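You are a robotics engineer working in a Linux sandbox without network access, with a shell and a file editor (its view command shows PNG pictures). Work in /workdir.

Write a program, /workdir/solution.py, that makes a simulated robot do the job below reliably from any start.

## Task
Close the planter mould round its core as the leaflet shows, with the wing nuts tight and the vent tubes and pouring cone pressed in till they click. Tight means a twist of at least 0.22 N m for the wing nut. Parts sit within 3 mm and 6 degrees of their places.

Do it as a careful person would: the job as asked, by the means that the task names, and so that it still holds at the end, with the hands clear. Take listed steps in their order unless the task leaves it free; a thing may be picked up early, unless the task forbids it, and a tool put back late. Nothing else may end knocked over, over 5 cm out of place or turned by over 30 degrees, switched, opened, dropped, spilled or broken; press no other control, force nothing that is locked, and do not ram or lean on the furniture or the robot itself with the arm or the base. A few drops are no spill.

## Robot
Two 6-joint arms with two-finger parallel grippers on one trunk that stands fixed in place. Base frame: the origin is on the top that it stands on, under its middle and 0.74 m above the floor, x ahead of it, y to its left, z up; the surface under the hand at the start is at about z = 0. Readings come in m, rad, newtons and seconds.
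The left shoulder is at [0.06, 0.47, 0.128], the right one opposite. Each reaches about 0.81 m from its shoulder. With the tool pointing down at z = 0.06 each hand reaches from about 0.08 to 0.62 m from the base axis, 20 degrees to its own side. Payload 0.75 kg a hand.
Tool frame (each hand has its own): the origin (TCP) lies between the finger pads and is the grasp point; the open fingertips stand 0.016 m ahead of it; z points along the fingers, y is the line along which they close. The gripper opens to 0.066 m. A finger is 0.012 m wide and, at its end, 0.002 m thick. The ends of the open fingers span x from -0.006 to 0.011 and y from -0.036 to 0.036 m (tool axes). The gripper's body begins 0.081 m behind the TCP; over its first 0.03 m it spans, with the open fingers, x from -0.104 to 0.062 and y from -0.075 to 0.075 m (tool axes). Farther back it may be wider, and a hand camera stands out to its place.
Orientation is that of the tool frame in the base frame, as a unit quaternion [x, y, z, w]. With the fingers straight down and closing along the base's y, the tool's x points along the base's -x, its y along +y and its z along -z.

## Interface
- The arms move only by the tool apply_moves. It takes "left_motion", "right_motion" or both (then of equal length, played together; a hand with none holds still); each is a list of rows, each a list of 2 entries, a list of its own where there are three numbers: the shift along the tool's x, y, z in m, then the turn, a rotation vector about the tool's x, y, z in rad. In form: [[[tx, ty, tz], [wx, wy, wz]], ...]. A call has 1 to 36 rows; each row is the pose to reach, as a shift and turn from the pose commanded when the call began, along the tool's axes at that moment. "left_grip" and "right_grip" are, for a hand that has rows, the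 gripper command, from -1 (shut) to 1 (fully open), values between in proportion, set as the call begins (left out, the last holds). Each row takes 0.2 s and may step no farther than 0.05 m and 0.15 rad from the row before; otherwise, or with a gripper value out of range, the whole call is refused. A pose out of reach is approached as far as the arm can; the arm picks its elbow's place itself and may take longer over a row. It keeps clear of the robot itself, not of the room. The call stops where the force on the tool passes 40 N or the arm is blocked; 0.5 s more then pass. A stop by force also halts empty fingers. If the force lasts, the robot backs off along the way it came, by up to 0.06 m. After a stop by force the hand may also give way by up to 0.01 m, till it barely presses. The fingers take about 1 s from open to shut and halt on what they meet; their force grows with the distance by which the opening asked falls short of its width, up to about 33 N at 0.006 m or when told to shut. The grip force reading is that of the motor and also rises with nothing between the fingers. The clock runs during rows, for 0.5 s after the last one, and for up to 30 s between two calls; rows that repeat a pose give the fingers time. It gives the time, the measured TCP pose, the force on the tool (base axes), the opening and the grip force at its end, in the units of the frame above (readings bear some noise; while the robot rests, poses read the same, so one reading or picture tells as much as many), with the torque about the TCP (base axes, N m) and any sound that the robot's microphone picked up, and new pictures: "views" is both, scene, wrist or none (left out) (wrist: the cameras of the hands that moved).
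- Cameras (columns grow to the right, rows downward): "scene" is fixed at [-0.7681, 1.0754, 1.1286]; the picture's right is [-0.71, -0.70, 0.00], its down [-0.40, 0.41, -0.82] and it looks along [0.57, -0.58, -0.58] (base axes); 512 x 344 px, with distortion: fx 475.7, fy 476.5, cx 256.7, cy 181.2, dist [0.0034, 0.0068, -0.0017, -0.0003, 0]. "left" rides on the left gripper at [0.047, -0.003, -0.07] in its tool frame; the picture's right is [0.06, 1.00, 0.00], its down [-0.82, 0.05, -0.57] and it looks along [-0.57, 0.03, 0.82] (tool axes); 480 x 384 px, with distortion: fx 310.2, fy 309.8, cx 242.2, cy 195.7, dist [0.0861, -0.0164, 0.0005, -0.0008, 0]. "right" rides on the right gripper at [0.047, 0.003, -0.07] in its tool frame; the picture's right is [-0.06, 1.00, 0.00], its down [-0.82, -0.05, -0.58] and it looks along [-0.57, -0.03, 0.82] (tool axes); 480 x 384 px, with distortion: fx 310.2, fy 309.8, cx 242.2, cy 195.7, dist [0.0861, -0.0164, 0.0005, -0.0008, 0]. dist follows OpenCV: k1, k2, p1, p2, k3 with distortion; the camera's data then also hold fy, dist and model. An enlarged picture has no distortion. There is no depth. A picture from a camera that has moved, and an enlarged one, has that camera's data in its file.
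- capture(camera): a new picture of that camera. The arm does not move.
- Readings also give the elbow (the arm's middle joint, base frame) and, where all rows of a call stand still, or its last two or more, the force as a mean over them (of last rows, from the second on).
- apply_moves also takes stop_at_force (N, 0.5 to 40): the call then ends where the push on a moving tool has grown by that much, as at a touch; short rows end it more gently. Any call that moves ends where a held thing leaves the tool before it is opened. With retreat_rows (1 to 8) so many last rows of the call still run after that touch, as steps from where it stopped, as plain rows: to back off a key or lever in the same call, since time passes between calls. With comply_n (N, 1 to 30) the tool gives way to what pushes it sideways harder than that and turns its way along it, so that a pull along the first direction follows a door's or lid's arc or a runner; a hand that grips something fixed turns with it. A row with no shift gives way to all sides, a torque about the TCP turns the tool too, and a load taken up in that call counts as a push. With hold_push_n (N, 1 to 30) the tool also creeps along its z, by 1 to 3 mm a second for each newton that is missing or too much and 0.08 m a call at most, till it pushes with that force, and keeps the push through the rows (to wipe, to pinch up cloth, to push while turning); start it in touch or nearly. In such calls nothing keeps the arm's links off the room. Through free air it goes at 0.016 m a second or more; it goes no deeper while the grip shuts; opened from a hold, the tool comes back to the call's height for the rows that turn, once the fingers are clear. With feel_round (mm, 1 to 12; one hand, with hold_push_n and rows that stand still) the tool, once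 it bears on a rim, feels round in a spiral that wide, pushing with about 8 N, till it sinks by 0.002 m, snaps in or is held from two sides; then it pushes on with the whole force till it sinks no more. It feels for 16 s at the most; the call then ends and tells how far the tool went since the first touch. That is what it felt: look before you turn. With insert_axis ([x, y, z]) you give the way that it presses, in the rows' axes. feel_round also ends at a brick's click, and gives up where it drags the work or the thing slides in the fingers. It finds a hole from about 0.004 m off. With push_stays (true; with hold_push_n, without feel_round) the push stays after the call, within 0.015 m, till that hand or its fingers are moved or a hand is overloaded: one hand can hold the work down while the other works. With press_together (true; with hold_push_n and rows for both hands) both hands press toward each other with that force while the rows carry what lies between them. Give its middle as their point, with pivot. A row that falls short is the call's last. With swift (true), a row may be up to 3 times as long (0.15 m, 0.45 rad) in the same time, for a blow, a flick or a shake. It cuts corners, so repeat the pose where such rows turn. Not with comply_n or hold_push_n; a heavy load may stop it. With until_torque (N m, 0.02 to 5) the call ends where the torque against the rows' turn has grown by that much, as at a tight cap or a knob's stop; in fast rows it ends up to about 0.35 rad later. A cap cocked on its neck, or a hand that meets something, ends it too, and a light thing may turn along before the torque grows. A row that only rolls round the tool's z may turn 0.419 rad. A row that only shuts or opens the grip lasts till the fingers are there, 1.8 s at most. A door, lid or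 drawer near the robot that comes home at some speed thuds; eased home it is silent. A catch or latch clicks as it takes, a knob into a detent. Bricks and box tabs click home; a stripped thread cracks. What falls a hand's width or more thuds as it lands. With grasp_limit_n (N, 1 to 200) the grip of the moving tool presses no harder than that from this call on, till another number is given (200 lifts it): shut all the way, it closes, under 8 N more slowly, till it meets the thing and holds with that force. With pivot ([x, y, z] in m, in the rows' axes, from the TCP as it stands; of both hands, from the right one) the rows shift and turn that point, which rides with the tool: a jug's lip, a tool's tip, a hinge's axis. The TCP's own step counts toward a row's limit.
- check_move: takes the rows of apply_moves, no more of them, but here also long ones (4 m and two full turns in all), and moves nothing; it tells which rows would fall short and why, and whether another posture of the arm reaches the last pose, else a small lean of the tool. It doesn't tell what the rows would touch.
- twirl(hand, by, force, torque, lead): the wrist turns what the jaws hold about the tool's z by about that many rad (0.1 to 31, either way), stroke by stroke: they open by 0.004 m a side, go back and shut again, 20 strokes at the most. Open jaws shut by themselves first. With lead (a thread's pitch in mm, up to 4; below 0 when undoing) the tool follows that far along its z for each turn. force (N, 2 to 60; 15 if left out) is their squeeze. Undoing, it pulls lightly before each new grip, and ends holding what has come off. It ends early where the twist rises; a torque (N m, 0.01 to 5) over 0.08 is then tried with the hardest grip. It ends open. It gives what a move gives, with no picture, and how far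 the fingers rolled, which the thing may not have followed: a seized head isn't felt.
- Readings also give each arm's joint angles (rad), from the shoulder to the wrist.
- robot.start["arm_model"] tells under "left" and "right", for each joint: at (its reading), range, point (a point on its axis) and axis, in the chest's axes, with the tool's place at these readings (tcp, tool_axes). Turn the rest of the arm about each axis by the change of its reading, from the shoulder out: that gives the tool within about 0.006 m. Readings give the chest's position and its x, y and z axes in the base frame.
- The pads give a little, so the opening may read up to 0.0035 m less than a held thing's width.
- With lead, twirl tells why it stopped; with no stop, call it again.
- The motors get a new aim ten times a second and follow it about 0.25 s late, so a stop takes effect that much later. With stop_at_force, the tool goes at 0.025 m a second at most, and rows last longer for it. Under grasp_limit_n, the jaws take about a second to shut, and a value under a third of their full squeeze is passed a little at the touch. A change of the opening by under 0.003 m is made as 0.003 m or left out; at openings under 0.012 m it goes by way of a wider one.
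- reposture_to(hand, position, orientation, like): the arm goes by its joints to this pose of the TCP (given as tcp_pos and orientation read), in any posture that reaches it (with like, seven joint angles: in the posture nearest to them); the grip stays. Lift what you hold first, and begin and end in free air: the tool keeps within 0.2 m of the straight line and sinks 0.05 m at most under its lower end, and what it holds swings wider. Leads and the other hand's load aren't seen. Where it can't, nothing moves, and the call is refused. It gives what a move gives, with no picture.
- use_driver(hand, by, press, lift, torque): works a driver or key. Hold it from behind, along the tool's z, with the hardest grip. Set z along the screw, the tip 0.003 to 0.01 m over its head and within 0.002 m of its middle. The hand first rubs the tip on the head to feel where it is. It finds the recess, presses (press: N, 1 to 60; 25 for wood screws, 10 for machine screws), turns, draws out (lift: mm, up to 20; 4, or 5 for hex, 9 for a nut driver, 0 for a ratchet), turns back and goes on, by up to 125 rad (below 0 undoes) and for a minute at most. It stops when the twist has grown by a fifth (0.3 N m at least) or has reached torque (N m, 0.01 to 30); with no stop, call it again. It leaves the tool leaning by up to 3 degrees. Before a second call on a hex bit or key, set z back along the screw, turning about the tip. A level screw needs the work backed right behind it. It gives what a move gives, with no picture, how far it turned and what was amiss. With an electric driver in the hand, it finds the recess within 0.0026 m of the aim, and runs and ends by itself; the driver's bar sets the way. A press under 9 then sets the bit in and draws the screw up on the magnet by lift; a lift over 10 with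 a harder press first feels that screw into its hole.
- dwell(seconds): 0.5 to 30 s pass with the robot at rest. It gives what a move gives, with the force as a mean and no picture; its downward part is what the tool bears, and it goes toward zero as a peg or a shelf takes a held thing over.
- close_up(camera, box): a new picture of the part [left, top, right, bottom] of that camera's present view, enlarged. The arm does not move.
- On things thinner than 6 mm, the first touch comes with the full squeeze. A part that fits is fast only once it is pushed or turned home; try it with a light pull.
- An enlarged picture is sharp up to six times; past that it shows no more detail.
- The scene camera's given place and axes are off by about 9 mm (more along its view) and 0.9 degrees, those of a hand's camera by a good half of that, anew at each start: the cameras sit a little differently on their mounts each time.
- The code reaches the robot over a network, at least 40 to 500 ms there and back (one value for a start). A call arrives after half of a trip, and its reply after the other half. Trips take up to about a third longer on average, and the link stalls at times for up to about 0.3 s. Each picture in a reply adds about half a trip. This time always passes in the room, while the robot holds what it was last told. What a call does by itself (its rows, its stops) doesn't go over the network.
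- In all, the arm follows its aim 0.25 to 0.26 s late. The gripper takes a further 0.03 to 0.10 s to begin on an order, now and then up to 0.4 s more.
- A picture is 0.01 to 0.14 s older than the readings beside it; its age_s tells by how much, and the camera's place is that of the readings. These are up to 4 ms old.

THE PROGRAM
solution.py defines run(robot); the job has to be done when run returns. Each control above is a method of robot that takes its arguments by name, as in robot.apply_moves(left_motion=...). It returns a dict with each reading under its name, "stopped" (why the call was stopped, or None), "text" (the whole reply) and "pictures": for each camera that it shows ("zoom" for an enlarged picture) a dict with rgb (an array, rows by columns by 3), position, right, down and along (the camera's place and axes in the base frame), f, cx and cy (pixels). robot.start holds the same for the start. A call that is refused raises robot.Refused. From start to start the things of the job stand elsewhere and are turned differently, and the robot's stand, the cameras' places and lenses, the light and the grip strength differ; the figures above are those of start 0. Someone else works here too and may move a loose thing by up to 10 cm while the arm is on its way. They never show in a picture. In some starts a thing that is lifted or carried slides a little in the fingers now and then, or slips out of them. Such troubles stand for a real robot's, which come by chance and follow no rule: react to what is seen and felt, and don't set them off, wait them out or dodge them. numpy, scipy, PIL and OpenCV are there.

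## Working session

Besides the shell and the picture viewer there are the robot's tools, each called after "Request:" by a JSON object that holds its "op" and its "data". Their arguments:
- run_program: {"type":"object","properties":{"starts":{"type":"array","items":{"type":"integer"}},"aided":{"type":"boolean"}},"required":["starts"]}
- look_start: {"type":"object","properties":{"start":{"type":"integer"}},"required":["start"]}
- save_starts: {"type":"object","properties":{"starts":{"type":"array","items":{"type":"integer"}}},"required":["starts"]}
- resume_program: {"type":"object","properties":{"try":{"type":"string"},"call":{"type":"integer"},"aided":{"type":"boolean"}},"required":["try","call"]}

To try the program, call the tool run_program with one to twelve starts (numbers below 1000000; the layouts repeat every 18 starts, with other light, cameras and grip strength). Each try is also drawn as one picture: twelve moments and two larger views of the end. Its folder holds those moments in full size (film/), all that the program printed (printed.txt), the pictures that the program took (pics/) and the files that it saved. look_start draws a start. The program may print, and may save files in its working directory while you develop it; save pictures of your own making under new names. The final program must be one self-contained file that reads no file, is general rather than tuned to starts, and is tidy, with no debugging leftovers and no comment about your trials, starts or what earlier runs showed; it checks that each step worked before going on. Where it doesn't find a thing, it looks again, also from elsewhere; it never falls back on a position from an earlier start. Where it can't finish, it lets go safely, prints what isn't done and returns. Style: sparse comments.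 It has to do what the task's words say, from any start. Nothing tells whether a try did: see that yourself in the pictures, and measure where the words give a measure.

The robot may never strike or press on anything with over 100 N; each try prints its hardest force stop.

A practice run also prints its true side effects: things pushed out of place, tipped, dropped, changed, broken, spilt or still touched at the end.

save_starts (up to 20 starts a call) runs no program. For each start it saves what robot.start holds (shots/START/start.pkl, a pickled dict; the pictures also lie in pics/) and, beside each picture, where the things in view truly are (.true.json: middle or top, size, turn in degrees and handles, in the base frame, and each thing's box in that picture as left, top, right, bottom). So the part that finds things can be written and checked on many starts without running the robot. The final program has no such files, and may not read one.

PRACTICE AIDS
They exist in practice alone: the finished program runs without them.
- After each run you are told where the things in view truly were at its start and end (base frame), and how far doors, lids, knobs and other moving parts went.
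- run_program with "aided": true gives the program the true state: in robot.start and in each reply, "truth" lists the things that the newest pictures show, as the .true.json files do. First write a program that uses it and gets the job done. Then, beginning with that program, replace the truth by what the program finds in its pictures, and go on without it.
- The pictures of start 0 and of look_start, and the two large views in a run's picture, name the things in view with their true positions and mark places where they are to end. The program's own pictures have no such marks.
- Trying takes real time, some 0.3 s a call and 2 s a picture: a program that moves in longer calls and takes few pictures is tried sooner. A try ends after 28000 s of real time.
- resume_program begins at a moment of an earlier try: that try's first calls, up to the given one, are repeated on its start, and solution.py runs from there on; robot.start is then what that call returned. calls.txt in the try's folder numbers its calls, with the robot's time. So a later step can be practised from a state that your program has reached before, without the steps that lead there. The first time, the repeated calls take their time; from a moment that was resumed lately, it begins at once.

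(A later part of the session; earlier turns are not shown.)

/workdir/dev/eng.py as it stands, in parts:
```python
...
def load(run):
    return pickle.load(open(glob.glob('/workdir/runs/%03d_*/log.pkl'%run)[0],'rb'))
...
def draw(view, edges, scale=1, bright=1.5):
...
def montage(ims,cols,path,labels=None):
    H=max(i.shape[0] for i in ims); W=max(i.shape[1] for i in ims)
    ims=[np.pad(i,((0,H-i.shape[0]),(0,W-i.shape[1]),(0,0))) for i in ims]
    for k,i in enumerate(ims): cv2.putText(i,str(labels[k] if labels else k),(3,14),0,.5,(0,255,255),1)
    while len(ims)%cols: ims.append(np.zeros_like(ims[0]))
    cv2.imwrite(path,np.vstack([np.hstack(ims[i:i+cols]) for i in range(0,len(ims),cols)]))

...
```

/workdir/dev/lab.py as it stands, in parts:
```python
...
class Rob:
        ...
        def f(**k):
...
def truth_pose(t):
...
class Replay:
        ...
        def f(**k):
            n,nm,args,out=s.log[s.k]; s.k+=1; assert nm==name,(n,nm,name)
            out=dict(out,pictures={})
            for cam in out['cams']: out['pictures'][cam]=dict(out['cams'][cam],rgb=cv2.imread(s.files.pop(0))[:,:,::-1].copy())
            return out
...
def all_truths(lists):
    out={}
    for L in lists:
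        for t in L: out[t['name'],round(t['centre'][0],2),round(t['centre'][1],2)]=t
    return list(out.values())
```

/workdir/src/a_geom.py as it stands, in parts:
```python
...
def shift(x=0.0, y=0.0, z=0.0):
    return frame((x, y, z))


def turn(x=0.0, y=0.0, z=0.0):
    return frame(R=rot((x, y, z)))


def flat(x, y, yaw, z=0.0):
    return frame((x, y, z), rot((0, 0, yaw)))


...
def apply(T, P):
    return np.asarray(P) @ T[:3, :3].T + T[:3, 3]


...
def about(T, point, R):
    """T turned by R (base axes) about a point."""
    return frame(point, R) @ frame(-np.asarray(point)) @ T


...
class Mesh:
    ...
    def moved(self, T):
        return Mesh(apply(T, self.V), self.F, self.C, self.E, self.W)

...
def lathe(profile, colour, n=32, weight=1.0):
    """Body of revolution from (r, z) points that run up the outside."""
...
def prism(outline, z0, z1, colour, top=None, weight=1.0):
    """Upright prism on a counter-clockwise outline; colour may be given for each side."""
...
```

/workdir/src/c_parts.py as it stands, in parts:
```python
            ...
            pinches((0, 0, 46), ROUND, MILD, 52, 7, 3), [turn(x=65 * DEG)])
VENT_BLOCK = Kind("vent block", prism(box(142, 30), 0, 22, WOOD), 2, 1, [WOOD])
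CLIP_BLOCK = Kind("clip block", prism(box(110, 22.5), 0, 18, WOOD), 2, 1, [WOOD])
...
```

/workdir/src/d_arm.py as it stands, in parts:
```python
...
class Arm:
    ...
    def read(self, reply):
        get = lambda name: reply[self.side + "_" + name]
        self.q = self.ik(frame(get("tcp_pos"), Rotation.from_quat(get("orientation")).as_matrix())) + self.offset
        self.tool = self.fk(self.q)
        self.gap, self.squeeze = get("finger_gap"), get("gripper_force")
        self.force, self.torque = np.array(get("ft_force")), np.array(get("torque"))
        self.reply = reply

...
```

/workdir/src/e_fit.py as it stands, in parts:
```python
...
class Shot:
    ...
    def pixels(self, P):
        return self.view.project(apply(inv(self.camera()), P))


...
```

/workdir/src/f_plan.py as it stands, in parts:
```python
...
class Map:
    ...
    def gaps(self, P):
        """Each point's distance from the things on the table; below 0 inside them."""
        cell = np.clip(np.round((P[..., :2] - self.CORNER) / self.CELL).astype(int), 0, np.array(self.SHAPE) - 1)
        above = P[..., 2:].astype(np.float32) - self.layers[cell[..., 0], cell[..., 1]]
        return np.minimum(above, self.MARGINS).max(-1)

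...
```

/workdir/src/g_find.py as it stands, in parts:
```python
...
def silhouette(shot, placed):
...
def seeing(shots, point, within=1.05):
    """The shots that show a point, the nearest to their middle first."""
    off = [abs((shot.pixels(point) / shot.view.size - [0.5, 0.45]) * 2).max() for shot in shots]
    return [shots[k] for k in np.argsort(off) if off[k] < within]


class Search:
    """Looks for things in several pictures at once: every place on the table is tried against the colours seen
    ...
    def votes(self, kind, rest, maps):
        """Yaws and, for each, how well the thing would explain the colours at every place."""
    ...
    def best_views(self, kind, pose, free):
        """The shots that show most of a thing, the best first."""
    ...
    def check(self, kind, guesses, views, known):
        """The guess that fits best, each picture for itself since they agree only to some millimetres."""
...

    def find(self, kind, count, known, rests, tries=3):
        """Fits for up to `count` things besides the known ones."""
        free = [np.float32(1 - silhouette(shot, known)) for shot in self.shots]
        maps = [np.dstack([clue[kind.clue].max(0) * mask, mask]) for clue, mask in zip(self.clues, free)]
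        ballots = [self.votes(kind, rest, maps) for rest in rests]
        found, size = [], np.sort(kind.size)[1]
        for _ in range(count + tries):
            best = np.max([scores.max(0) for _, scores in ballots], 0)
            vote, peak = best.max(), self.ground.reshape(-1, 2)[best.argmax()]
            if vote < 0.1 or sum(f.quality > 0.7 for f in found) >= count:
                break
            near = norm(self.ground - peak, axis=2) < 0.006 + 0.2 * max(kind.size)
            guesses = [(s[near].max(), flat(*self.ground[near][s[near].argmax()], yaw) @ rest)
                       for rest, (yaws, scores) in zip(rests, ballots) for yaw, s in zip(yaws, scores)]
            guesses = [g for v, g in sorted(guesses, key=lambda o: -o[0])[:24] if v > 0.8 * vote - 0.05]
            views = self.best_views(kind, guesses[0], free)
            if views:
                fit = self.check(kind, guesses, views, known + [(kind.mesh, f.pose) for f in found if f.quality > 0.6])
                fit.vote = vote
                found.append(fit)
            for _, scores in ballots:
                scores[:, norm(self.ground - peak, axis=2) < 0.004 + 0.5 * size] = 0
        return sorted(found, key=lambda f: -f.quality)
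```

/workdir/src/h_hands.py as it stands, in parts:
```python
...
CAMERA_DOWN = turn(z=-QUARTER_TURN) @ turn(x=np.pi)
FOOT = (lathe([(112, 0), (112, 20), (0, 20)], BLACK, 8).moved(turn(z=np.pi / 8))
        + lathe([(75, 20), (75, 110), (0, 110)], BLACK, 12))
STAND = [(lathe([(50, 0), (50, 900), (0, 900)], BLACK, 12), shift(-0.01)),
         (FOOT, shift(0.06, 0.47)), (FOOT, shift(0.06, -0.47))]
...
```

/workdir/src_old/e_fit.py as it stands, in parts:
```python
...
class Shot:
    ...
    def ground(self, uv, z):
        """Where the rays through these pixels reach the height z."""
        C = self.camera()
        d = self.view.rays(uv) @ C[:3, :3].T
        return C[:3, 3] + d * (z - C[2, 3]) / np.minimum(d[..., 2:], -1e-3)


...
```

View /workdir/tmp/m.png

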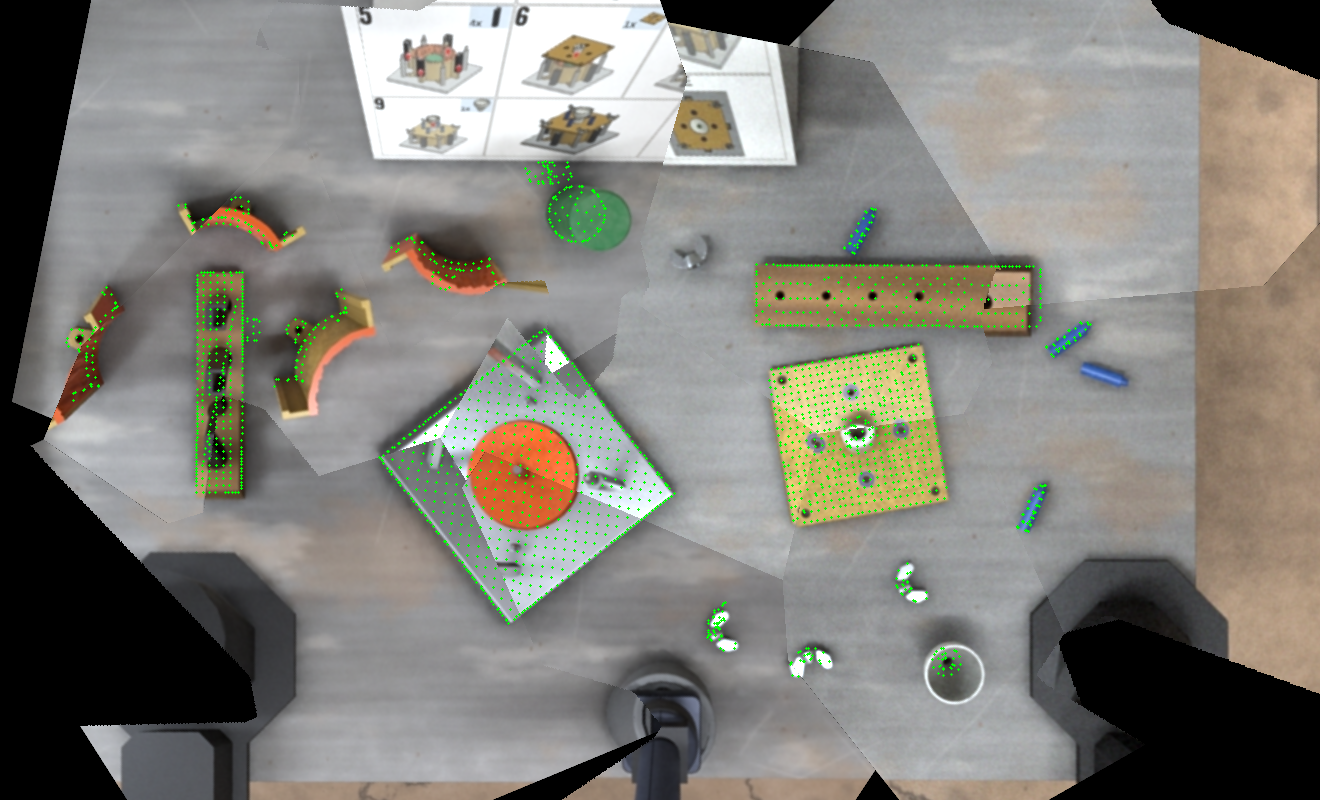

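```bash
cd /workdir; python3 - <<'E'
p='src/g_find.py'; s=open(p).read()
i=s.index('    def find(')
s=s[:i]+'''    def find(self, kind, count, known, rests, tries=3):
        """Fits for up to `count` things besides the known ones, and the failed candidates, the best first."""
        hiding = [(m, T) for m, T in known if STEEL in kind.clue or (m.C != WOOD).any()]
        free = [np.float32(1 - silhouette(shot, hiding)) for shot in self.shots]
        maps = [np.dstack([clue[kind.clue].max(0) * mask, mask]) for clue, mask in zip(self.clues, free)]
        ballots = [self.votes(kind, rest, maps) for rest in rests]
        found, vacant = [], np.ones(self.ground.shape[:2], bool)
        best = np.max([scores.max(0) for _, scores in ballots], 0)
        for _ in range(count + tries):
            vote, peak = (best * vacant).max(), self.ground.reshape(-1, 2)[(best * vacant).argmax()]
            good = [f for f in found if f.quality > 0.62]
            if vote < 0.1 or len(good) >= count and vote < 0.7 * min(f.vote for f in good[:count]):
                break
            near = vacant & (norm(self.ground - peak, axis=2) < 0.006 + 0.2 * max(kind.size))
            vacant &= norm(self.ground - peak, axis=2) > 0.004 + 0.5 * np.sort(kind.size)[1]
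            guesses = [(s[near].max(), flat(*self.ground[near][s[near].argmax()], yaw) @ rest)
                       for rest, (yaws, scores) in zip(rests, ballots) for yaw, s in zip(yaws, scores)]
            guesses = [g for v, g in sorted(guesses, key=lambda o: -o[0])[:24] if v > 0.8 * vote - 0.05]
            views = self.best_views(kind, guesses[0], free)
            if not views:
                continue
            fit = self.check(kind, guesses, views, known + [(kind.mesh, f.pose) for f in good])
            fit.vote, fit.centre = vote, apply(fit.pose, kind.centre)
            twins = [f for f in found if norm(f.centre - fit.centre) < 0.004 + 0.6 * min(kind.size)]
            if all(fit.quality > f.quality for f in twins):
                found = sorted([f for f in found if f not in twins] + [fit], key=lambda f: -f.quality)
            if fit.quality > 0.62:
                vacant &= Map([(kind.mesh, fit.pose)]).gaps(np.dstack([self.ground, 0 * best])) > 0.003
        return found
'''
open(p,'w').write(s)
p='src/h_hands.py'; s=open(p).read()
s=s.replace('''FOOT = (lathe([(112, 0), (112, 20), (0, 20)], BLACK, 8).moved(turn(z=np.pi / 8))
        + lathe([(75, 20), (75, 110), (0, 110)], BLACK, 12))
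STAND = [(lathe([(50, 0), (50, 900), (0, 900)], BLACK, 12), shift(-0.01)),''','''FOOT = (lathe([(111, 0), (111, 20), (0, 20)], BLACK, 8).moved(turn(z=np.pi / 8))
        + lathe([(75, 20), (75, 130), (0, 130)], BLACK, 12)
        + prism(box(70, 75), 0, 75, BLACK).moved(shift(-0.12)))
STAND = [(lathe([(55, 0), (55, 900), (0, 900)], BLACK, 12), shift()),''')
open(p,'w').write(s)
p='src/c_parts.py'; s=open(p).read()
s=s.replace("box(142, 30)","box(140, 30)")
open(p,'w').write(s)
E
cd dev; timeout 500 python3 t_find.py 038_start12
```

```text
038_start12
   lid v0.82 q0.66 e9/9
     0.4s
   quarter v0.54 q0.80 e9/9|v0.78 q0.79 e9/10|v0.68 q0.73 e8/9|v0.68 q0.67 e9/9|v0.39 q0.28 (0.44,0.36)|v0.40 q0.27 (0.43,0.27)|v0.38 q0.23 (0.44,0.15)
     2.0s
   core v0.54 q0.78 e9/9
     0.4s
[1.4 1.1 1.1 1.  0.8 0.6 1.2 2.5 4.9 2.4 2.4 2.5 2.2 1.2 3.4 3.2 0.9 2.7 5.1 2.9 1.  1.5 2.3 1.8 1.8 1.2 1.8 0.9 2.3 1.  2.4 2.5 0.3 0.8 3.2 0.2 3.7] 2.4s
[('pla', [7.0, -3.0]), ('lid', [5.0, -4.0]), ('qua', [8.0, -2.0]), ('qua', [9.0, -4.0]), ('qua', [6.0, -3.0]), ('qua', [9.0, -1.0]), ('cor', [6.0, -5.0])]
   vent block v0.82 q0.81 (0.42,-0.24)
     0.3s
   clip block v0.71 q0.82 (0.34,0.44)|v0.67 q0.68 (0.42,-0.21)
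     0.4s
   clip v0.64 q0.80 e8/9|v0.65 q0.76 e5/8|v0.61 q0.73 e9/10|v0.66 q0.55 (0.55,0.10)|v0.65 q0.52 (0.55,0.12)|v0.67 q0.43 (0.51,0.40)|v0.68 q0.40 (0.52,0.46)|v0.60 q0.37 (0.38,0.54)|v0.60 q0.37 (0.49,0.22)
     3.6s
   vent tube v0.79 q0.78 e7/56|v0.74 q0.77 (0.38,-0.41)|v0.74 q0.77 e5/5|v0.80 q0.75 (0.21,-0.37)
     1.0s
   pouring cone v0.42 q0.79 (0.06,-0.29)|v0.39 q0.62 (0.57,-0.06)|v0.52 q0.56 (0.10,-0.05)|v0.48 q0.54 (0.08,-0.15)|v0.41 q0.52 (0.14,-0.25)|v0.39 q0.35 (0.04,0.02)|v0.44 q0.33 (0.03,-0.03)
     2.5s
   wing nut v0.91 q0.84 (0.09,-0.06)|v0.83 q0.81 e6/6|v0.87 q0.80 e6/6|v0.64 q0.79 e8/8|v0.56 q0.73 (0.03,-0.03)|v0.56 q0.72 (0.56,0.12)|v0.68 q0.72 (0.56,-0.03)|v0.59 q0.70 (0.57,-0.13)|v0.56 q0.69 (-0.04,-0.03)|v0.69 q0.69 (0.56,-0.07)
     2.0s
```

```bash
cd /workdir/dev; cat > t_flip.py <<'E'
from t_find import *
job,(shots,close,cal,leaf),tr=pickle.load(open('/workdir/runs/038_start12/data.pkl','rb')); T=all_truths(tr)
ims=[]
for t in T:
    if 'tube' in t['name']:
        print(t['centre'],t['yaw'])
        P=shift(.006,-.004)@truth_pose(t)[1]
        for sh in seeing(shots,P[:3,3],.95)[:3]:
            for flip in (0,1):
                g=about(P,apply(P,TUBE.centre),rot((0,0,np.pi*flip))); f=Search.fit(TUBE,g,sh,[],3.5*MM,120)
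                u=sh.pixels(apply(f.pose,TUBE.centre)).astype(int); im=draw(sh.view,f.edges,4); im=np.pad(im,((120,120),(120,120),(0,0)))[u[1]*4:u[1]*4+240,u[0]*4:u[0]*4+240].copy()
                cv2.putText(im,'%d %.2f'%(flip,f.quality),(30,20),0,.6,(255,255,255),2); ims.append(im)
montage(ims,6,'/workdir/tmp/m.png')
E
timeout 100 python3 t_flip.py
```

```text
[0.486, -0.196, 0.007] -27.0
[0.349, -0.448, 0.007] 71.0
```

View /workdir/tmp/m.png

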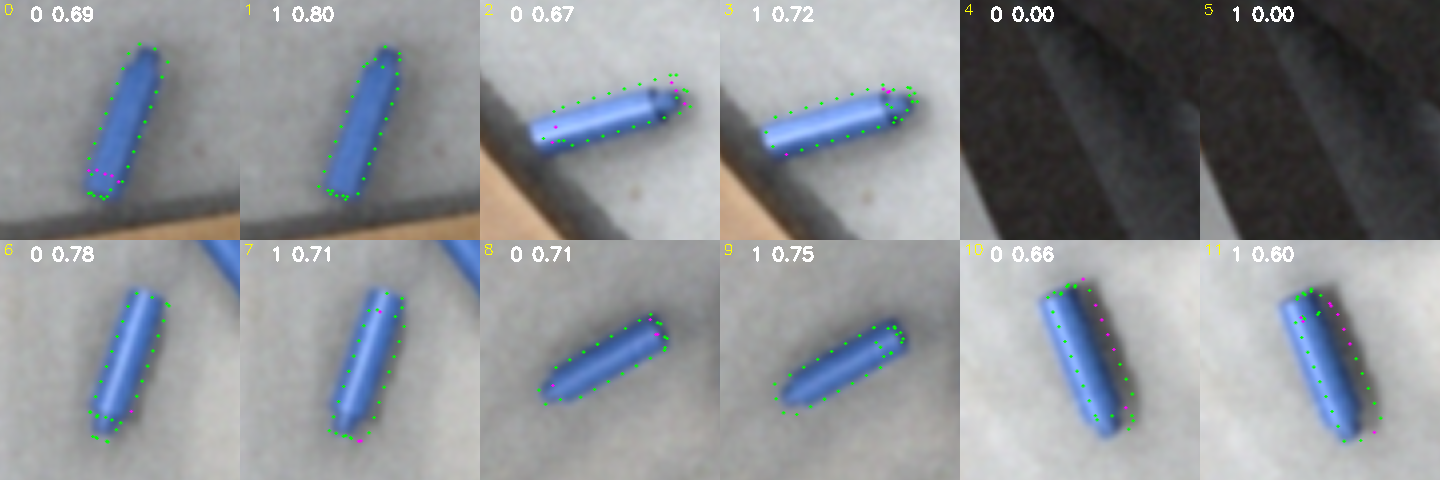

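Request:
{"op": "run_program", "data": {"starts": [4,9,13,2,5,6,10,15,16,17,8,1], "aided": true}}

```text
start 4: the program ran to its end; ended at 167 s after 68 calls; force stops 0; side effects: none; picture: runs/039_start4/film.png
truly, at the start (base frame, m): mould plate middle [0.213, 0.003, 0.063], turned -65.0 degrees; mould core middle [0.446, 0.121, 0.035], turned 13.0 degrees; mould quarter middle [0.299, 0.276, 0.045], turned -113.0 degrees; flange clip middle [0.333, 0.433, 0.047], turned 73.0 degrees; mould quarter middle [0.107, 0.262, 0.045], turned -21.0 degrees; flange clip middle [0.383, 0.418, 0.047], turned 73.0 degrees; mould quarter middle [0.464, 0.21, 0.045], turned 80.0 degrees; flange clip middle [0.433, 0.404, 0.047], turned 73.0 degrees; mould quarter middle [0.493, 0.298, 0.045], turned -97.0 degrees; flange clip middle [0.483, 0.389, 0.047], turned 73.0 degrees; mould lid middle [0.293, -0.244, 0.015], turned -91.0 degrees; wing nut middle [0.595, -0.357, 0.009], turned 173.0 degrees; vent tube middle [0.46, -0.215, 0.007], turned -95.0 degrees; wing nut middle [0.531, -0.371, 0.009], turned 1.0 degrees; vent tube middle [0.475, 0.063, 0.007], turned -33.0 degrees; vent tube middle [0.506, -0.201, 0.007], turned -170.0 degrees
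truly, at the end (base frame, m): mould plate middle [0.213, 0.003, 0.063], turned -65.0 degrees; mould core middle [0.446, 0.121, 0.035], turned 13.0 degrees; mould quarter middle [0.299, 0.276, 0.045], turned -113.0 degrees; flange clip middle [0.333, 0.433, 0.047], turned 73.0 degrees; mould quarter middle [0.107, 0.262, 0.045], turned -21.0 degrees; flange clip middle [0.383, 0.418, 0.047], turned 73.0 degrees; mould quarter middle [0.464, 0.21, 0.045], turned 80.0 degrees; flange clip middle [0.433, 0.404, 0.047], turned 73.0 degrees; mould quarter middle [0.493, 0.298, 0.045], turned -97.0 degrees; flange clip middle [0.483, 0.389, 0.047], turned 73.0 degrees; mould lid middle [0.293, -0.244, 0.015], turned -91.0 degrees; wing nut middle [0.595, -0.357, 0.009], turned 173.0 degrees; vent tube middle [0.46, -0.215, 0.007], turned -95.0 degrees; wing nut middle [0.531, -0.371, 0.009], turned 1.0 degrees; vent tube middle [0.475, 0.063, 0.007], turned -33.0 degrees; wing nut middle [0.199, -0.519, 0.009], turned 123.0 degrees

start 9: the program ran to its end; ended at 155 s after 68 calls; force stops 0; side effects: none; picture: runs/039_start9/film.png
truly, at the start (base frame, m): mould plate middle [0.239, 0.093, 0.063], turned -175.0 degrees; mould core middle [0.488, -0.07, 0.035], turned 117.0 degrees; mould quarter middle [0.269, 0.251, 0.045], turned 97.0 degrees; flange clip middle [0.262, 0.46, 0.047], turned 102.0 degrees; mould quarter middle [0.093, 0.329, 0.045], turned 61.0 degrees; flange clip middle [0.312, 0.471, 0.047], turned 102.0 degrees; mould quarter middle [0.432, 0.239, 0.045], turned -27.0 degrees; flange clip middle [0.363, 0.482, 0.047], turned 102.0 degrees; mould quarter middle [0.442, 0.378, 0.045], turned 78.0 degrees;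 flange clip middle [0.414, 0.493, 0.047], turned 102.0 degrees; mould lid middle [0.173, -0.121, 0.015], turned -87.0 degrees; wing nut middle [0.27, -0.307, 0.009], turned 169.0 degrees; vent tube middle [0.376, -0.448, 0.007], turned 141.0 degrees; wing nut middle [0.487, -0.423, 0.009], turned -142.0 degrees; vent tube middle [0.462, -0.195, 0.007], turned 94.0 degrees; wing nut middle [0.199, -0.343, 0.009], turned -51.0 degrees
truly, at the end (base frame, m): mould plate middle [0.239, 0.093, 0.063], turned -175.0 degrees; mould core middle [0.488, -0.07, 0.035], turned 117.0 degrees; mould quarter middle [0.269, 0.251, 0.045], turned 97.0 degrees; flange clip middle [0.262, 0.46, 0.047], turned 102.0 degrees; mould quarter middle [0.093, 0.329, 0.045], turned 61.0 degrees; flange clip middle [0.312, 0.471, 0.047], turned 102.0 degrees; mould quarter middle [0.432, 0.239, 0.045], turned -27.0 degrees; flange clip middle [0.363, 0.482, 0.047], turned 102.0 degrees; mould quarter middle [0.442, 0.378, 0.045], turned 78.0 degrees; flange clip middle [0.414, 0.493, 0.047], turned 102.0 degrees; mould lid middle [0.173, -0.121, 0.015], turned -87.0 degrees; wing nut middle [0.27, -0.307, 0.009], turned 169.0 degrees; vent tube middle [0.376, -0.448, 0.007], turned 141.0 degrees; wing nut middle [0.487, -0.423, 0.009], turned -142.0 degrees; vent tube middle [0.462, -0.195, 0.007], turned 94.0 degrees; wing nut middle [0.199, -0.343, 0.009], turned -51.0 degrees

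start 13: the program ran to its end; ended at 136 s after 68 calls; force stops 0; side effects: none; picture: runs/039_start13/film.png
truly, at the start (base frame, m): mould plate middle [0.384, 0.026, 0.063], turned -102.0 degrees; mould core middle [0.57, 0.276, 0.035], turned -109.0 degrees; mould quarter middle [0.276, 0.22, 0.045], turned -95.0 degrees; flange clip middle [0.272, 0.391, 0.047], turned 115.0 degrees; mould quarter middle [0.149, 0.135, 0.045], turned -152.0 degrees; flange clip middle [0.319, 0.413, 0.047], turned 115.0 degrees; mould quarter middle [0.416, 0.213, 0.045], turned 87.0 degrees; flange clip middle [0.367, 0.434, 0.047], turned 115.0 degrees; mould quarter middle [0.432, 0.292, 0.045], turned 87.0 degrees; flange clip middle [0.414, 0.456, 0.047], turned 115.0 degrees; mould lid middle [0.27, -0.217, 0.015], turned -90.0 degrees; wing nut middle [0.349, -0.442, 0.009], turned 0.0 degrees; vent tube middle [0.376, -0.158, 0.007], turned -99.0 degrees; wing nut middle [0.085, -0.323, 0.009], turned 142.0 degrees; vent tube middle [0.475, -0.252, 0.007], turned 109.0 degrees; wing nut middle [0.506, -0.378, 0.009], turned -122.0 degrees
truly, at the end (base frame, m): mould plate middle [0.384, 0.026, 0.063], turned -102.0 degrees; mould core middle [0.57, 0.276, 0.035], turned -109.0 degrees; mould quarter middle [0.276, 0.22, 0.045], turned -95.0 degrees; flange clip middle [0.272, 0.391, 0.047], turned 115.0 degrees; mould quarter middle [0.149, 0.135, 0.045], turned -152.0 degrees; flange clip middle [0.319, 0.413, 0.047], turned 115.0 degrees; mould quarter middle [0.416, 0.213, 0.045], turned 87.0 degrees; flange clip middle [0.367, 0.434, 0.047], turned 115.0 degrees; mould quarter middle [0.432, 0.292, 0.045], turned 87.0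 degrees; flange clip middle [0.414, 0.456, 0.047], turned 115.0 degrees; mould lid middle [0.27, -0.217, 0.015], turned -90.0 degrees; wing nut middle [0.349, -0.442, 0.009], turned 0.0 degrees; vent tube middle [0.376, -0.158, 0.007], turned -99.0 degrees; wing nut middle [0.085, -0.323, 0.009], turned 142.0 degrees; vent tube middle [0.475, -0.252, 0.007], turned 109.0 degrees; wing nut middle [0.506, -0.378, 0.009], turned -122.0 degrees

start 2: the program ran to its end; ended at 127 s after 68 calls; force stops 0; side effects: none; picture: runs/039_start2/film.png
truly, at the start (base frame, m): mould plate middle [0.287, 0.007, 0.063], turned 180.0 degrees; mould core middle [0.461, -0.077, 0.035], turned 121.0 degrees; mould quarter middle [0.381, 0.21, 0.045], turned -9.0 degrees; flange clip middle [0.228, 0.402, 0.047], turned 105.0 degrees; mould quarter middle [0.59, 0.389, 0.045], turned 169.0 degrees; mould quarter middle [0.101, 0.143, 0.045], turned -170.0 degrees; flange clip middle [0.329, 0.429, 0.047], turned 105.0 degrees; mould quarter middle [0.271, 0.214, 0.045], turned 42.0 degrees; flange clip middle [0.379, 0.442, 0.047], turned 105.0 degrees; mould lid middle [0.286, -0.197, 0.015], turned -88.0 degrees; wing nut middle [0.1, -0.267, 0.009], turned 35.0 degrees; vent tube middle [0.494, 0.031, 0.006], turned -87.0 degrees; wing nut middle [0.341, -0.316, 0.009], turned 101.0 degrees; vent tube middle [0.163, -0.224, 0.007], turned 97.0 degrees; vent tube middle [0.211, -0.332, 0.007], turned 133.0 degrees; wing nut middle [0.073, -0.323, 0.009], turned 176.0 degrees
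truly, at the end (base frame, m): mould plate middle [0.287, 0.007, 0.063], turned 180.0 degrees; mould core middle [0.461, -0.077, 0.035], turned 121.0 degrees; mould quarter middle [0.381, 0.21, 0.045], turned -9.0 degrees; flange clip middle [0.228, 0.402, 0.047], turned 105.0 degrees; mould quarter middle [0.59, 0.389, 0.045], turned 169.0 degrees; flange clip middle [0.279, 0.415, 0.047], turned 105.0 degrees; mould quarter middle [0.101, 0.143, 0.045], turned -170.0 degrees; flange clip middle [0.329, 0.429, 0.047], turned 105.0 degrees; mould quarter middle [0.271, 0.214, 0.045], turned 42.0 degrees; flange clip middle [0.379, 0.442, 0.047], turned 105.0 degrees; mould lid middle [0.286, -0.197, 0.015], turned -88.0 degrees; wing nut middle [0.1, -0.267, 0.009], turned 35.0 degrees; vent tube middle [0.494, 0.031, 0.006], turned -87.0 degrees; wing nut middle [0.341, -0.316, 0.009], turned 101.0 degrees; vent tube middle [0.163, -0.224, 0.007], turned 97.0 degrees; wing nut middle [0.338, -0.377, 0.009], turned 58.0 degrees

start 5: the program ran to its end; ended at 137 s after 69 calls; force stops 0; side effects: none; picture: runs/039_start5/film.png
truly, at the start (base frame, m): mould plate middle [0.253, 0.092, 0.063], turned 86.0 degrees; mould core middle [0.485, 0.042, 0.035], turned 179.0 degrees; mould quarter middle [0.054, 0.166, 0.045], turned -43.0 degrees; flange clip middle [0.223, 0.494, 0.047], turned 72.0 degrees; mould quarter middle [0.172, 0.293, 0.045], turned 14.0 degrees; flange clip middle [0.272, 0.478, 0.047], turned 72.0 degrees; mould quarter middle [0.358, 0.291, 0.045], turned -173.0 degrees; flange clip middle [0.322, 0.462, 0.047], turned 72.0 degrees; mould quarter middle [0.452, 0.275, 0.045], turned -151.0 degrees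; flange clip middle [0.371, 0.446, 0.047], turned 72.0 degrees; mould lid middle [0.136, -0.138, 0.015], turned -9.0 degrees; vent tube middle [0.457, -0.378, 0.007], turned -109.0 degrees; wing nut middle [0.07, -0.342, 0.009], turned 80.0 degrees; vent tube middle [0.493, -0.021, 0.007], turned -32.0 degrees; wing nut middle [0.601, -0.271, 0.009], turned 122.0 degrees; vent tube middle [0.494, -0.206, 0.007], turned -92.0 degrees
truly, at the end (base frame, m): mould plate middle [0.253, 0.092, 0.063], turned 86.0 degrees; mould core middle [0.485, 0.042, 0.035], turned 179.0 degrees; mould quarter middle [0.054, 0.166, 0.045], turned -43.0 degrees; flange clip middle [0.223, 0.494, 0.047], turned 72.0 degrees; mould quarter middle [0.172, 0.293, 0.045], turned 14.0 degrees; flange clip middle [0.272, 0.478, 0.047], turned 72.0 degrees; mould quarter middle [0.358, 0.291, 0.045], turned -173.0 degrees; flange clip middle [0.322, 0.462, 0.047], turned 72.0 degrees; mould quarter middle [0.452, 0.275, 0.045], turned -151.0 degrees; flange clip middle [0.371, 0.446, 0.047], turned 72.0 degrees; mould lid middle [0.136, -0.138, 0.015], turned -9.0 degrees; wing nut middle [0.196, -0.449, 0.009], turned -44.0 degrees; vent tube middle [0.457, -0.378, 0.007], turned -109.0 degrees; wing nut middle [0.07, -0.342, 0.009], turned 80.0 degrees; vent tube middle [0.493, -0.021, 0.007], turned -32.0 degrees; wing nut middle [0.601, -0.271, 0.009], turned 122.0 degrees

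start 6: the program ran to its end; ended at 158 s after 68 calls; force stops 0; side effects: none; picture: runs/039_start6/film.png
truly, at the start (base frame, m): mould plate middle [0.246, 0.035, 0.063], turned 85.0 degrees; mould core middle [0.447, 0.062, 0.035], turned 159.0 degrees; mould quarter middle [0.224, 0.216, 0.045], turned 111.0 degrees; mould quarter middle [0.247, 0.481, 0.045], turned 92.0 degrees; flange clip middle [0.28, 0.386, 0.047], turned 94.0 degrees; mould quarter middle [0.438, 0.163, 0.045], turned 99.0 degrees; flange clip middle [0.332, 0.389, 0.047], turned 94.0 degrees; mould quarter middle [0.412, 0.265, 0.045], turned 74.0 degrees; flange clip middle [0.383, 0.393, 0.047], turned 94.0 degrees; mould lid middle [0.256, -0.195, 0.015], turned -104.0 degrees; wing nut middle [0.123, -0.346, 0.009], turned -131.0 degrees; vent tube middle [0.432, -0.473, 0.007], turned 14.0 degrees; wing nut middle [0.178, -0.386, 0.009], turned 96.0 degrees; vent tube middle [0.418, -0.043, 0.007], turned 131.0 degrees; wing nut middle [0.249, -0.443, 0.009], turned 34.0 degrees; vent tube middle [0.264, -0.321, 0.007], turned -151.0 degrees
truly, at the end (base frame, m): mould plate middle [0.246, 0.035, 0.063], turned 85.0 degrees; mould core middle [0.447, 0.062, 0.035], turned 159.0 degrees; mould quarter middle [0.224, 0.216, 0.045], turned 111.0 degrees; flange clip middle [0.228, 0.382, 0.047], turned 94.0 degrees; mould quarter middle [0.247, 0.481, 0.045], turned 92.0 degrees; flange clip middle [0.28, 0.386, 0.047], turned 94.0 degrees; mould quarter middle [0.438, 0.163, 0.045], turned 99.0 degrees; flange clip middle [0.332, 0.389, 0.047], turned 94.0 degrees; mould quarter middle [0.412, 0.265, 0.045], turned 74.0 degrees; flange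 clip middle [0.383, 0.393, 0.047], turned 94.0 degrees; mould lid middle [0.256, -0.195, 0.015], turned -104.0 degrees; wing nut middle [0.123, -0.346, 0.009], turned -131.0 degrees; vent tube middle [0.432, -0.473, 0.007], turned 14.0 degrees; wing nut middle [0.178, -0.386, 0.009], turned 96.0 degrees; vent tube middle [0.418, -0.043, 0.007], turned 131.0 degrees; wing nut middle [0.249, -0.443, 0.009], turned 34.0 degrees

start 10: the program ran to its end; ended at 133 s after 68 calls; force stops 0; side effects: none; picture: runs/039_start10/film.png
truly, at the start (base frame, m): mould plate middle [0.303, 0.091, 0.063], turned -93.0 degrees; mould core middle [0.498, 0.085, 0.035], turned -90.0 degrees; mould quarter middle [0.251, 0.281, 0.045], turned 157.0 degrees; flange clip middle [0.283, 0.417, 0.047], turned 120.0 degrees; mould quarter middle [0.106, 0.153, 0.045], turned -5.0 degrees; flange clip middle [0.328, 0.442, 0.047], turned 120.0 degrees; mould quarter middle [0.426, 0.257, 0.045], turned 99.0 degrees; flange clip middle [0.374, 0.468, 0.047], turned 120.0 degrees; mould quarter middle [0.604, 0.383, 0.045], turned 38.0 degrees; flange clip middle [0.419, 0.494, 0.047], turned 120.0 degrees; mould lid middle [0.13, -0.148, 0.015], turned -99.0 degrees; vent tube middle [0.512, -0.213, 0.007], turned 160.0 degrees; wing nut middle [0.211, -0.473, 0.009], turned 106.0 degrees; wing nut middle [0.606, -0.218, 0.009], turned -54.0 degrees; vent tube middle [0.501, -0.01, 0.007], turned 179.0 degrees; wing nut middle [0.323, -0.138, 0.009], turned 76.0 degrees
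truly, at the end (base frame, m): mould plate middle [0.303, 0.091, 0.063], turned -93.0 degrees; mould core middle [0.498, 0.085, 0.035], turned -90.0 degrees; mould quarter middle [0.251, 0.281, 0.045], turned 157.0 degrees; flange clip middle [0.283, 0.417, 0.047], turned 120.0 degrees; mould quarter middle [0.106, 0.153, 0.045], turned -5.0 degrees; flange clip middle [0.328, 0.442, 0.047], turned 120.0 degrees; mould quarter middle [0.426, 0.257, 0.045], turned 99.0 degrees; flange clip middle [0.374, 0.468, 0.047], turned 120.0 degrees; mould quarter middle [0.604, 0.383, 0.045], turned 38.0 degrees; flange clip middle [0.419, 0.494, 0.047], turned 120.0 degrees; mould lid middle [0.13, -0.148, 0.015], turned -99.0 degrees; wing nut middle [0.295, -0.305, 0.009], turned 105.0 degrees; vent tube middle [0.512, -0.213, 0.007], turned 160.0 degrees; wing nut middle [0.211, -0.473, 0.009], turned 106.0 degrees; vent tube middle [0.266, -0.383, 0.007], turned -124.0 degrees; wing nut middle [0.606, -0.218, 0.009], turned -54.0 degrees

start 15: the program ran to its end; ended at 127 s after 67 calls; force stops 0; side effects: none; picture: runs/039_start15/film.png
truly, at the start (base frame, m): mould plate middle [0.279, 0.006, 0.063], turned -91.0 degrees; mould core middle [0.441, 0.048, 0.035], turned -108.0 degrees; mould quarter middle [0.262, 0.198, 0.045], turned 79.0 degrees; flange clip middle [0.304, 0.374, 0.047], turned 93.0 degrees; mould quarter middle [0.162, 0.315, 0.045], turned -125.0 degrees; flange clip middle [0.356, 0.376, 0.047], turned 93.0 degrees; mould quarter middle [0.474, 0.207, 0.045], turned -18.0 degrees; flange clip middle [0.408, 0.379, 0.047], turned 93.0 degrees; mould quarter middle [0.395, 0.455, 0.045], turned 95.0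 degrees; flange clip middle [0.459, 0.382, 0.047], turned 93.0 degrees; mould lid middle [0.29, -0.263, 0.015], turned -87.0 degrees; wing nut middle [0.253, -0.415, 0.009], turned 145.0 degrees; vent tube middle [0.487, -0.022, 0.007], turned 158.0 degrees; wing nut middle [0.187, -0.431, 0.009], turned -140.0 degrees; vent tube middle [0.504, -0.076, 0.007], turned 21.0 degrees; wing nut middle [0.048, -0.319, 0.009], turned 89.0 degrees
truly, at the end (base frame, m): mould plate middle [0.279, 0.006, 0.063], turned -91.0 degrees; mould core middle [0.441, 0.048, 0.035], turned -108.0 degrees; mould quarter middle [0.262, 0.198, 0.045], turned 79.0 degrees; flange clip middle [0.304, 0.374, 0.047], turned 93.0 degrees; mould quarter middle [0.162, 0.315, 0.045], turned -125.0 degrees; flange clip middle [0.356, 0.376, 0.047], turned 93.0 degrees; mould quarter middle [0.474, 0.207, 0.045], turned -18.0 degrees; flange clip middle [0.408, 0.379, 0.047], turned 93.0 degrees; mould quarter middle [0.395, 0.455, 0.045], turned 95.0 degrees; flange clip middle [0.459, 0.382, 0.047], turned 93.0 degrees; mould lid middle [0.29, -0.263, 0.015], turned -87.0 degrees; wing nut middle [0.253, -0.415, 0.009], turned 145.0 degrees; vent tube middle [0.487, -0.022, 0.007], turned 158.0 degrees; wing nut middle [0.187, -0.431, 0.009], turned -140.0 degrees; vent tube middle [0.504, -0.076, 0.007], turned 21.0 degrees; wing nut middle [0.048, -0.319, 0.009], turned 89.0 degrees

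start 16: the program ran to its end; ended at 139 s after 68 calls; force stops 0; side effects: none; picture: runs/039_start16/film.png
truly, at the start (base frame, m): mould plate middle [0.23, 0.087, 0.063], turned -100.0 degrees; mould core middle [0.408, 0.058, 0.035], turned 88.0 degrees; mould quarter middle [0.199, 0.251, 0.045], turned 89.0 degrees; flange clip middle [0.298, 0.415, 0.047], turned 85.0 degrees; mould quarter middle [0.157, 0.365, 0.045], turned 163.0 degrees; flange clip middle [0.35, 0.411, 0.047], turned 85.0 degrees; mould quarter middle [0.402, 0.291, 0.045], turned 28.0 degrees; flange clip middle [0.401, 0.406, 0.047], turned 85.0 degrees; mould quarter middle [0.184, 0.574, 0.045], turned 56.0 degrees; flange clip middle [0.453, 0.401, 0.047], turned 85.0 degrees; mould lid middle [0.223, -0.156, 0.015], turned -177.0 degrees; vent tube middle [0.478, -0.397, 0.007], turned 170.0 degrees; wing nut middle [0.241, -0.47, 0.009], turned -78.0 degrees; vent tube middle [0.499, -0.362, 0.007], turned -71.0 degrees; wing nut middle [0.445, -0.369, 0.009], turned -27.0 degrees; vent tube middle [0.087, -0.246, 0.007], turned 94.0 degrees
truly, at the end (base frame, m): mould plate middle [0.23, 0.087, 0.063], turned -100.0 degrees; mould core middle [0.408, 0.058, 0.035], turned 88.0 degrees; mould quarter middle [0.199, 0.251, 0.045], turned 89.0 degrees; flange clip middle [0.298, 0.415, 0.047], turned 85.0 degrees; mould quarter middle [0.157, 0.365, 0.045], turned 163.0 degrees; flange clip middle [0.35, 0.411, 0.047], turned 85.0 degrees; mould quarter middle [0.402, 0.291, 0.045], turned 28.0 degrees; flange clip middle [0.401, 0.406, 0.047], turned 85.0 degrees; mould quarter middle [0.184, 0.574, 0.045], turned 56.0 degrees; flange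 clip middle [0.453, 0.401, 0.047], turned 85.0 degrees; mould lid middle [0.223, -0.156, 0.015], turned -177.0 degrees; wing nut middle [0.253, -0.297, 0.009], turned -48.0 degrees; vent tube middle [0.478, -0.397, 0.007], turned 170.0 degrees; wing nut middle [0.241, -0.47, 0.009], turned -78.0 degrees; vent tube middle [0.499, -0.362, 0.007], turned -71.0 degrees; wing nut middle [0.445, -0.369, 0.009], turned -27.0 degrees

start 17: the program ran to its end; ended at 134 s after 69 calls; force stops 0; side effects: none; picture: runs/039_start17/film.png
truly, at the start (base frame, m): mould plate middle [0.249, 0.049, 0.063], turned -86.0 degrees; mould core middle [0.44, -0.029, 0.035], turned 115.0 degrees; mould quarter middle [0.175, 0.257, 0.045], turned -83.0 degrees; flange clip middle [0.214, 0.448, 0.047], turned 110.0 degrees; mould quarter middle [0.25, 0.345, 0.045], turned 84.0 degrees; flange clip middle [0.263, 0.466, 0.047], turned 110.0 degrees; mould quarter middle [0.334, 0.221, 0.045], turned 106.0 degrees; flange clip middle [0.312, 0.484, 0.047], turned 110.0 degrees; mould quarter middle [0.494, 0.393, 0.045], turned 121.0 degrees; flange clip middle [0.361, 0.501, 0.047], turned 110.0 degrees; mould lid middle [0.232, -0.164, 0.015], turned -96.0 degrees; wing nut middle [0.025, -0.147, 0.009], turned -84.0 degrees; wing nut middle [0.237, -0.304, 0.009], turned 100.0 degrees; vent tube middle [0.194, -0.319, 0.007], turned 74.0 degrees; wing nut middle [0.265, -0.467, 0.009], turned 27.0 degrees; vent tube middle [0.478, 0.059, 0.007], turned -93.0 degrees
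truly, at the end (base frame, m): mould plate middle [0.249, 0.049, 0.063], turned -86.0 degrees; mould core middle [0.44, -0.029, 0.035], turned 115.0 degrees; mould quarter middle [0.175, 0.257, 0.045], turned -83.0 degrees; flange clip middle [0.214, 0.448, 0.047], turned 110.0 degrees; mould quarter middle [0.25, 0.345, 0.045], turned 84.0 degrees; flange clip middle [0.263, 0.466, 0.047], turned 110.0 degrees; mould quarter middle [0.334, 0.221, 0.045], turned 106.0 degrees; flange clip middle [0.312, 0.484, 0.047], turned 110.0 degrees; mould quarter middle [0.494, 0.393, 0.045], turned 121.0 degrees; flange clip middle [0.361, 0.501, 0.047], turned 110.0 degrees; mould lid middle [0.232, -0.164, 0.015], turned -96.0 degrees; wing nut middle [0.025, -0.147, 0.009], turned -84.0 degrees; vent tube middle [0.266, -0.375, 0.007], turned 27.0 degrees; wing nut middle [0.237, -0.304, 0.009], turned 100.0 degrees; vent tube middle [0.194, -0.319, 0.007], turned 74.0 degrees; wing nut middle [0.265, -0.467, 0.009], turned 27.0 degrees

start 8: the program ran to its end; ended at 145 s after 69 calls; force stops 0; side effects: none; picture: runs/039_start8/film.png
truly, at the start (base frame, m): mould plate middle [0.31, 0.008, 0.063], turned -90.0 degrees; mould core middle [0.473, -0.024, 0.035], turned -24.0 degrees; mould quarter middle [0.216, 0.222, 0.045], turned -84.0 degrees; flange clip middle [0.236, 0.385, 0.047], turned 93.0 degrees; mould quarter middle [0.491, 0.307, 0.045], turned 83.0 degrees; flange clip middle [0.288, 0.388, 0.047], turned 93.0 degrees; mould quarter middle [0.419, 0.199, 0.045], turned 134.0 degrees; flange clip middle [0.34, 0.391, 0.047], turned 93.0 degrees; mould quarter middle [0.288, 0.495, 0.045], turned 44.0 degrees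; flange clip middle [0.392, 0.393, 0.047], turned 93.0 degrees; mould lid middle [0.093, -0.161, 0.015], turned 74.0 degrees; wing nut middle [0.071, -0.298, 0.009], turned 173.0 degrees; vent tube middle [0.159, -0.001, 0.007], turned 106.0 degrees; wing nut middle [0.581, -0.367, 0.009], turned 162.0 degrees; vent tube middle [0.432, -0.453, 0.007], turned 150.0 degrees; wing nut middle [0.512, -0.292, 0.009], turned 118.0 degrees
truly, at the end (base frame, m): mould plate middle [0.31, 0.008, 0.063], turned -90.0 degrees; mould core middle [0.473, -0.024, 0.035], turned -24.0 degrees; mould quarter middle [0.216, 0.222, 0.045], turned -84.0 degrees; flange clip middle [0.236, 0.385, 0.047], turned 93.0 degrees; mould quarter middle [0.491, 0.307, 0.045], turned 83.0 degrees; flange clip middle [0.288, 0.388, 0.047], turned 93.0 degrees; mould quarter middle [0.419, 0.199, 0.045], turned 134.0 degrees; flange clip middle [0.34, 0.391, 0.047], turned 93.0 degrees; mould quarter middle [0.288, 0.495, 0.045], turned 44.0 degrees; flange clip middle [0.392, 0.393, 0.047], turned 93.0 degrees; mould lid middle [0.093, -0.161, 0.015], turned 74.0 degrees; wing nut middle [0.071, -0.298, 0.009], turned 173.0 degrees; vent tube middle [0.159, -0.001, 0.007], turned 106.0 degrees; wing nut middle [0.581, -0.367, 0.009], turned 162.0 degrees; vent tube middle [0.432, -0.453, 0.007], turned 150.0 degrees; wing nut middle [0.512, -0.292, 0.009], turned 118.0 degrees

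start 1: the program ran to its end; ended at 141 s after 69 calls; force stops 0; side effects: none; picture: runs/039_start1/film.png
truly, at the start (base frame, m): mould plate middle [0.242, 0.02, 0.063], turned 102.0 degrees; mould core middle [0.424, 0.058, 0.035], turned -76.0 degrees; mould quarter middle [0.267, 0.222, 0.045], turned -24.0 degrees; flange clip middle [0.207, 0.401, 0.047], turned 98.0 degrees; mould quarter middle [0.076, 0.243, 0.045], turned -103.0 degrees; flange clip middle [0.259, 0.408, 0.047], turned 98.0 degrees; mould quarter middle [0.433, 0.203, 0.045], turned -92.0 degrees; flange clip middle [0.31, 0.415, 0.047], turned 98.0 degrees; mould quarter middle [0.436, 0.32, 0.045], turned 73.0 degrees; flange clip middle [0.362, 0.422, 0.047], turned 98.0 degrees; mould lid middle [0.07, -0.258, 0.015], turned 31.0 degrees; wing nut middle [0.552, -0.318, 0.009], turned 46.0 degrees; vent tube middle [0.279, -0.153, 0.007], turned 175.0 degrees; wing nut middle [0.325, -0.542, 0.009], turned -160.0 degrees; vent tube middle [0.289, -0.461, 0.007], turned -107.0 degrees; vent tube middle [0.321, -0.286, 0.007], turned -153.0 degrees
truly, at the end (base frame, m): mould plate middle [0.242, 0.02, 0.063], turned 102.0 degrees; mould core middle [0.424, 0.058, 0.035], turned -76.0 degrees; mould quarter middle [0.267, 0.222, 0.045], turned -24.0 degrees; flange clip middle [0.207, 0.401, 0.047], turned 98.0 degrees; mould quarter middle [0.076, 0.243, 0.045], turned -103.0 degrees; flange clip middle [0.259, 0.408, 0.047], turned 98.0 degrees; mould quarter middle [0.433, 0.203, 0.045], turned -92.0 degrees; flange clip middle [0.31, 0.415, 0.047], turned 98.0 degrees; mould quarter middle [0.436, 0.32, 0.045], turned 73.0 degrees;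 flange clip middle [0.362, 0.422, 0.047], turned 98.0 degrees; mould lid middle [0.07, -0.258, 0.015], turned 31.0 degrees; wing nut middle [0.552, -0.318, 0.009], turned 46.0 degrees; vent tube middle [0.279, -0.153, 0.007], turned 175.0 degrees; wing nut middle [0.325, -0.542, 0.009], turned -160.0 degrees; vent tube middle [0.289, -0.461, 0.007], turned -107.0 degrees; wing nut middle [0.255, -0.311, 0.009], turned -29.0 degrees
```

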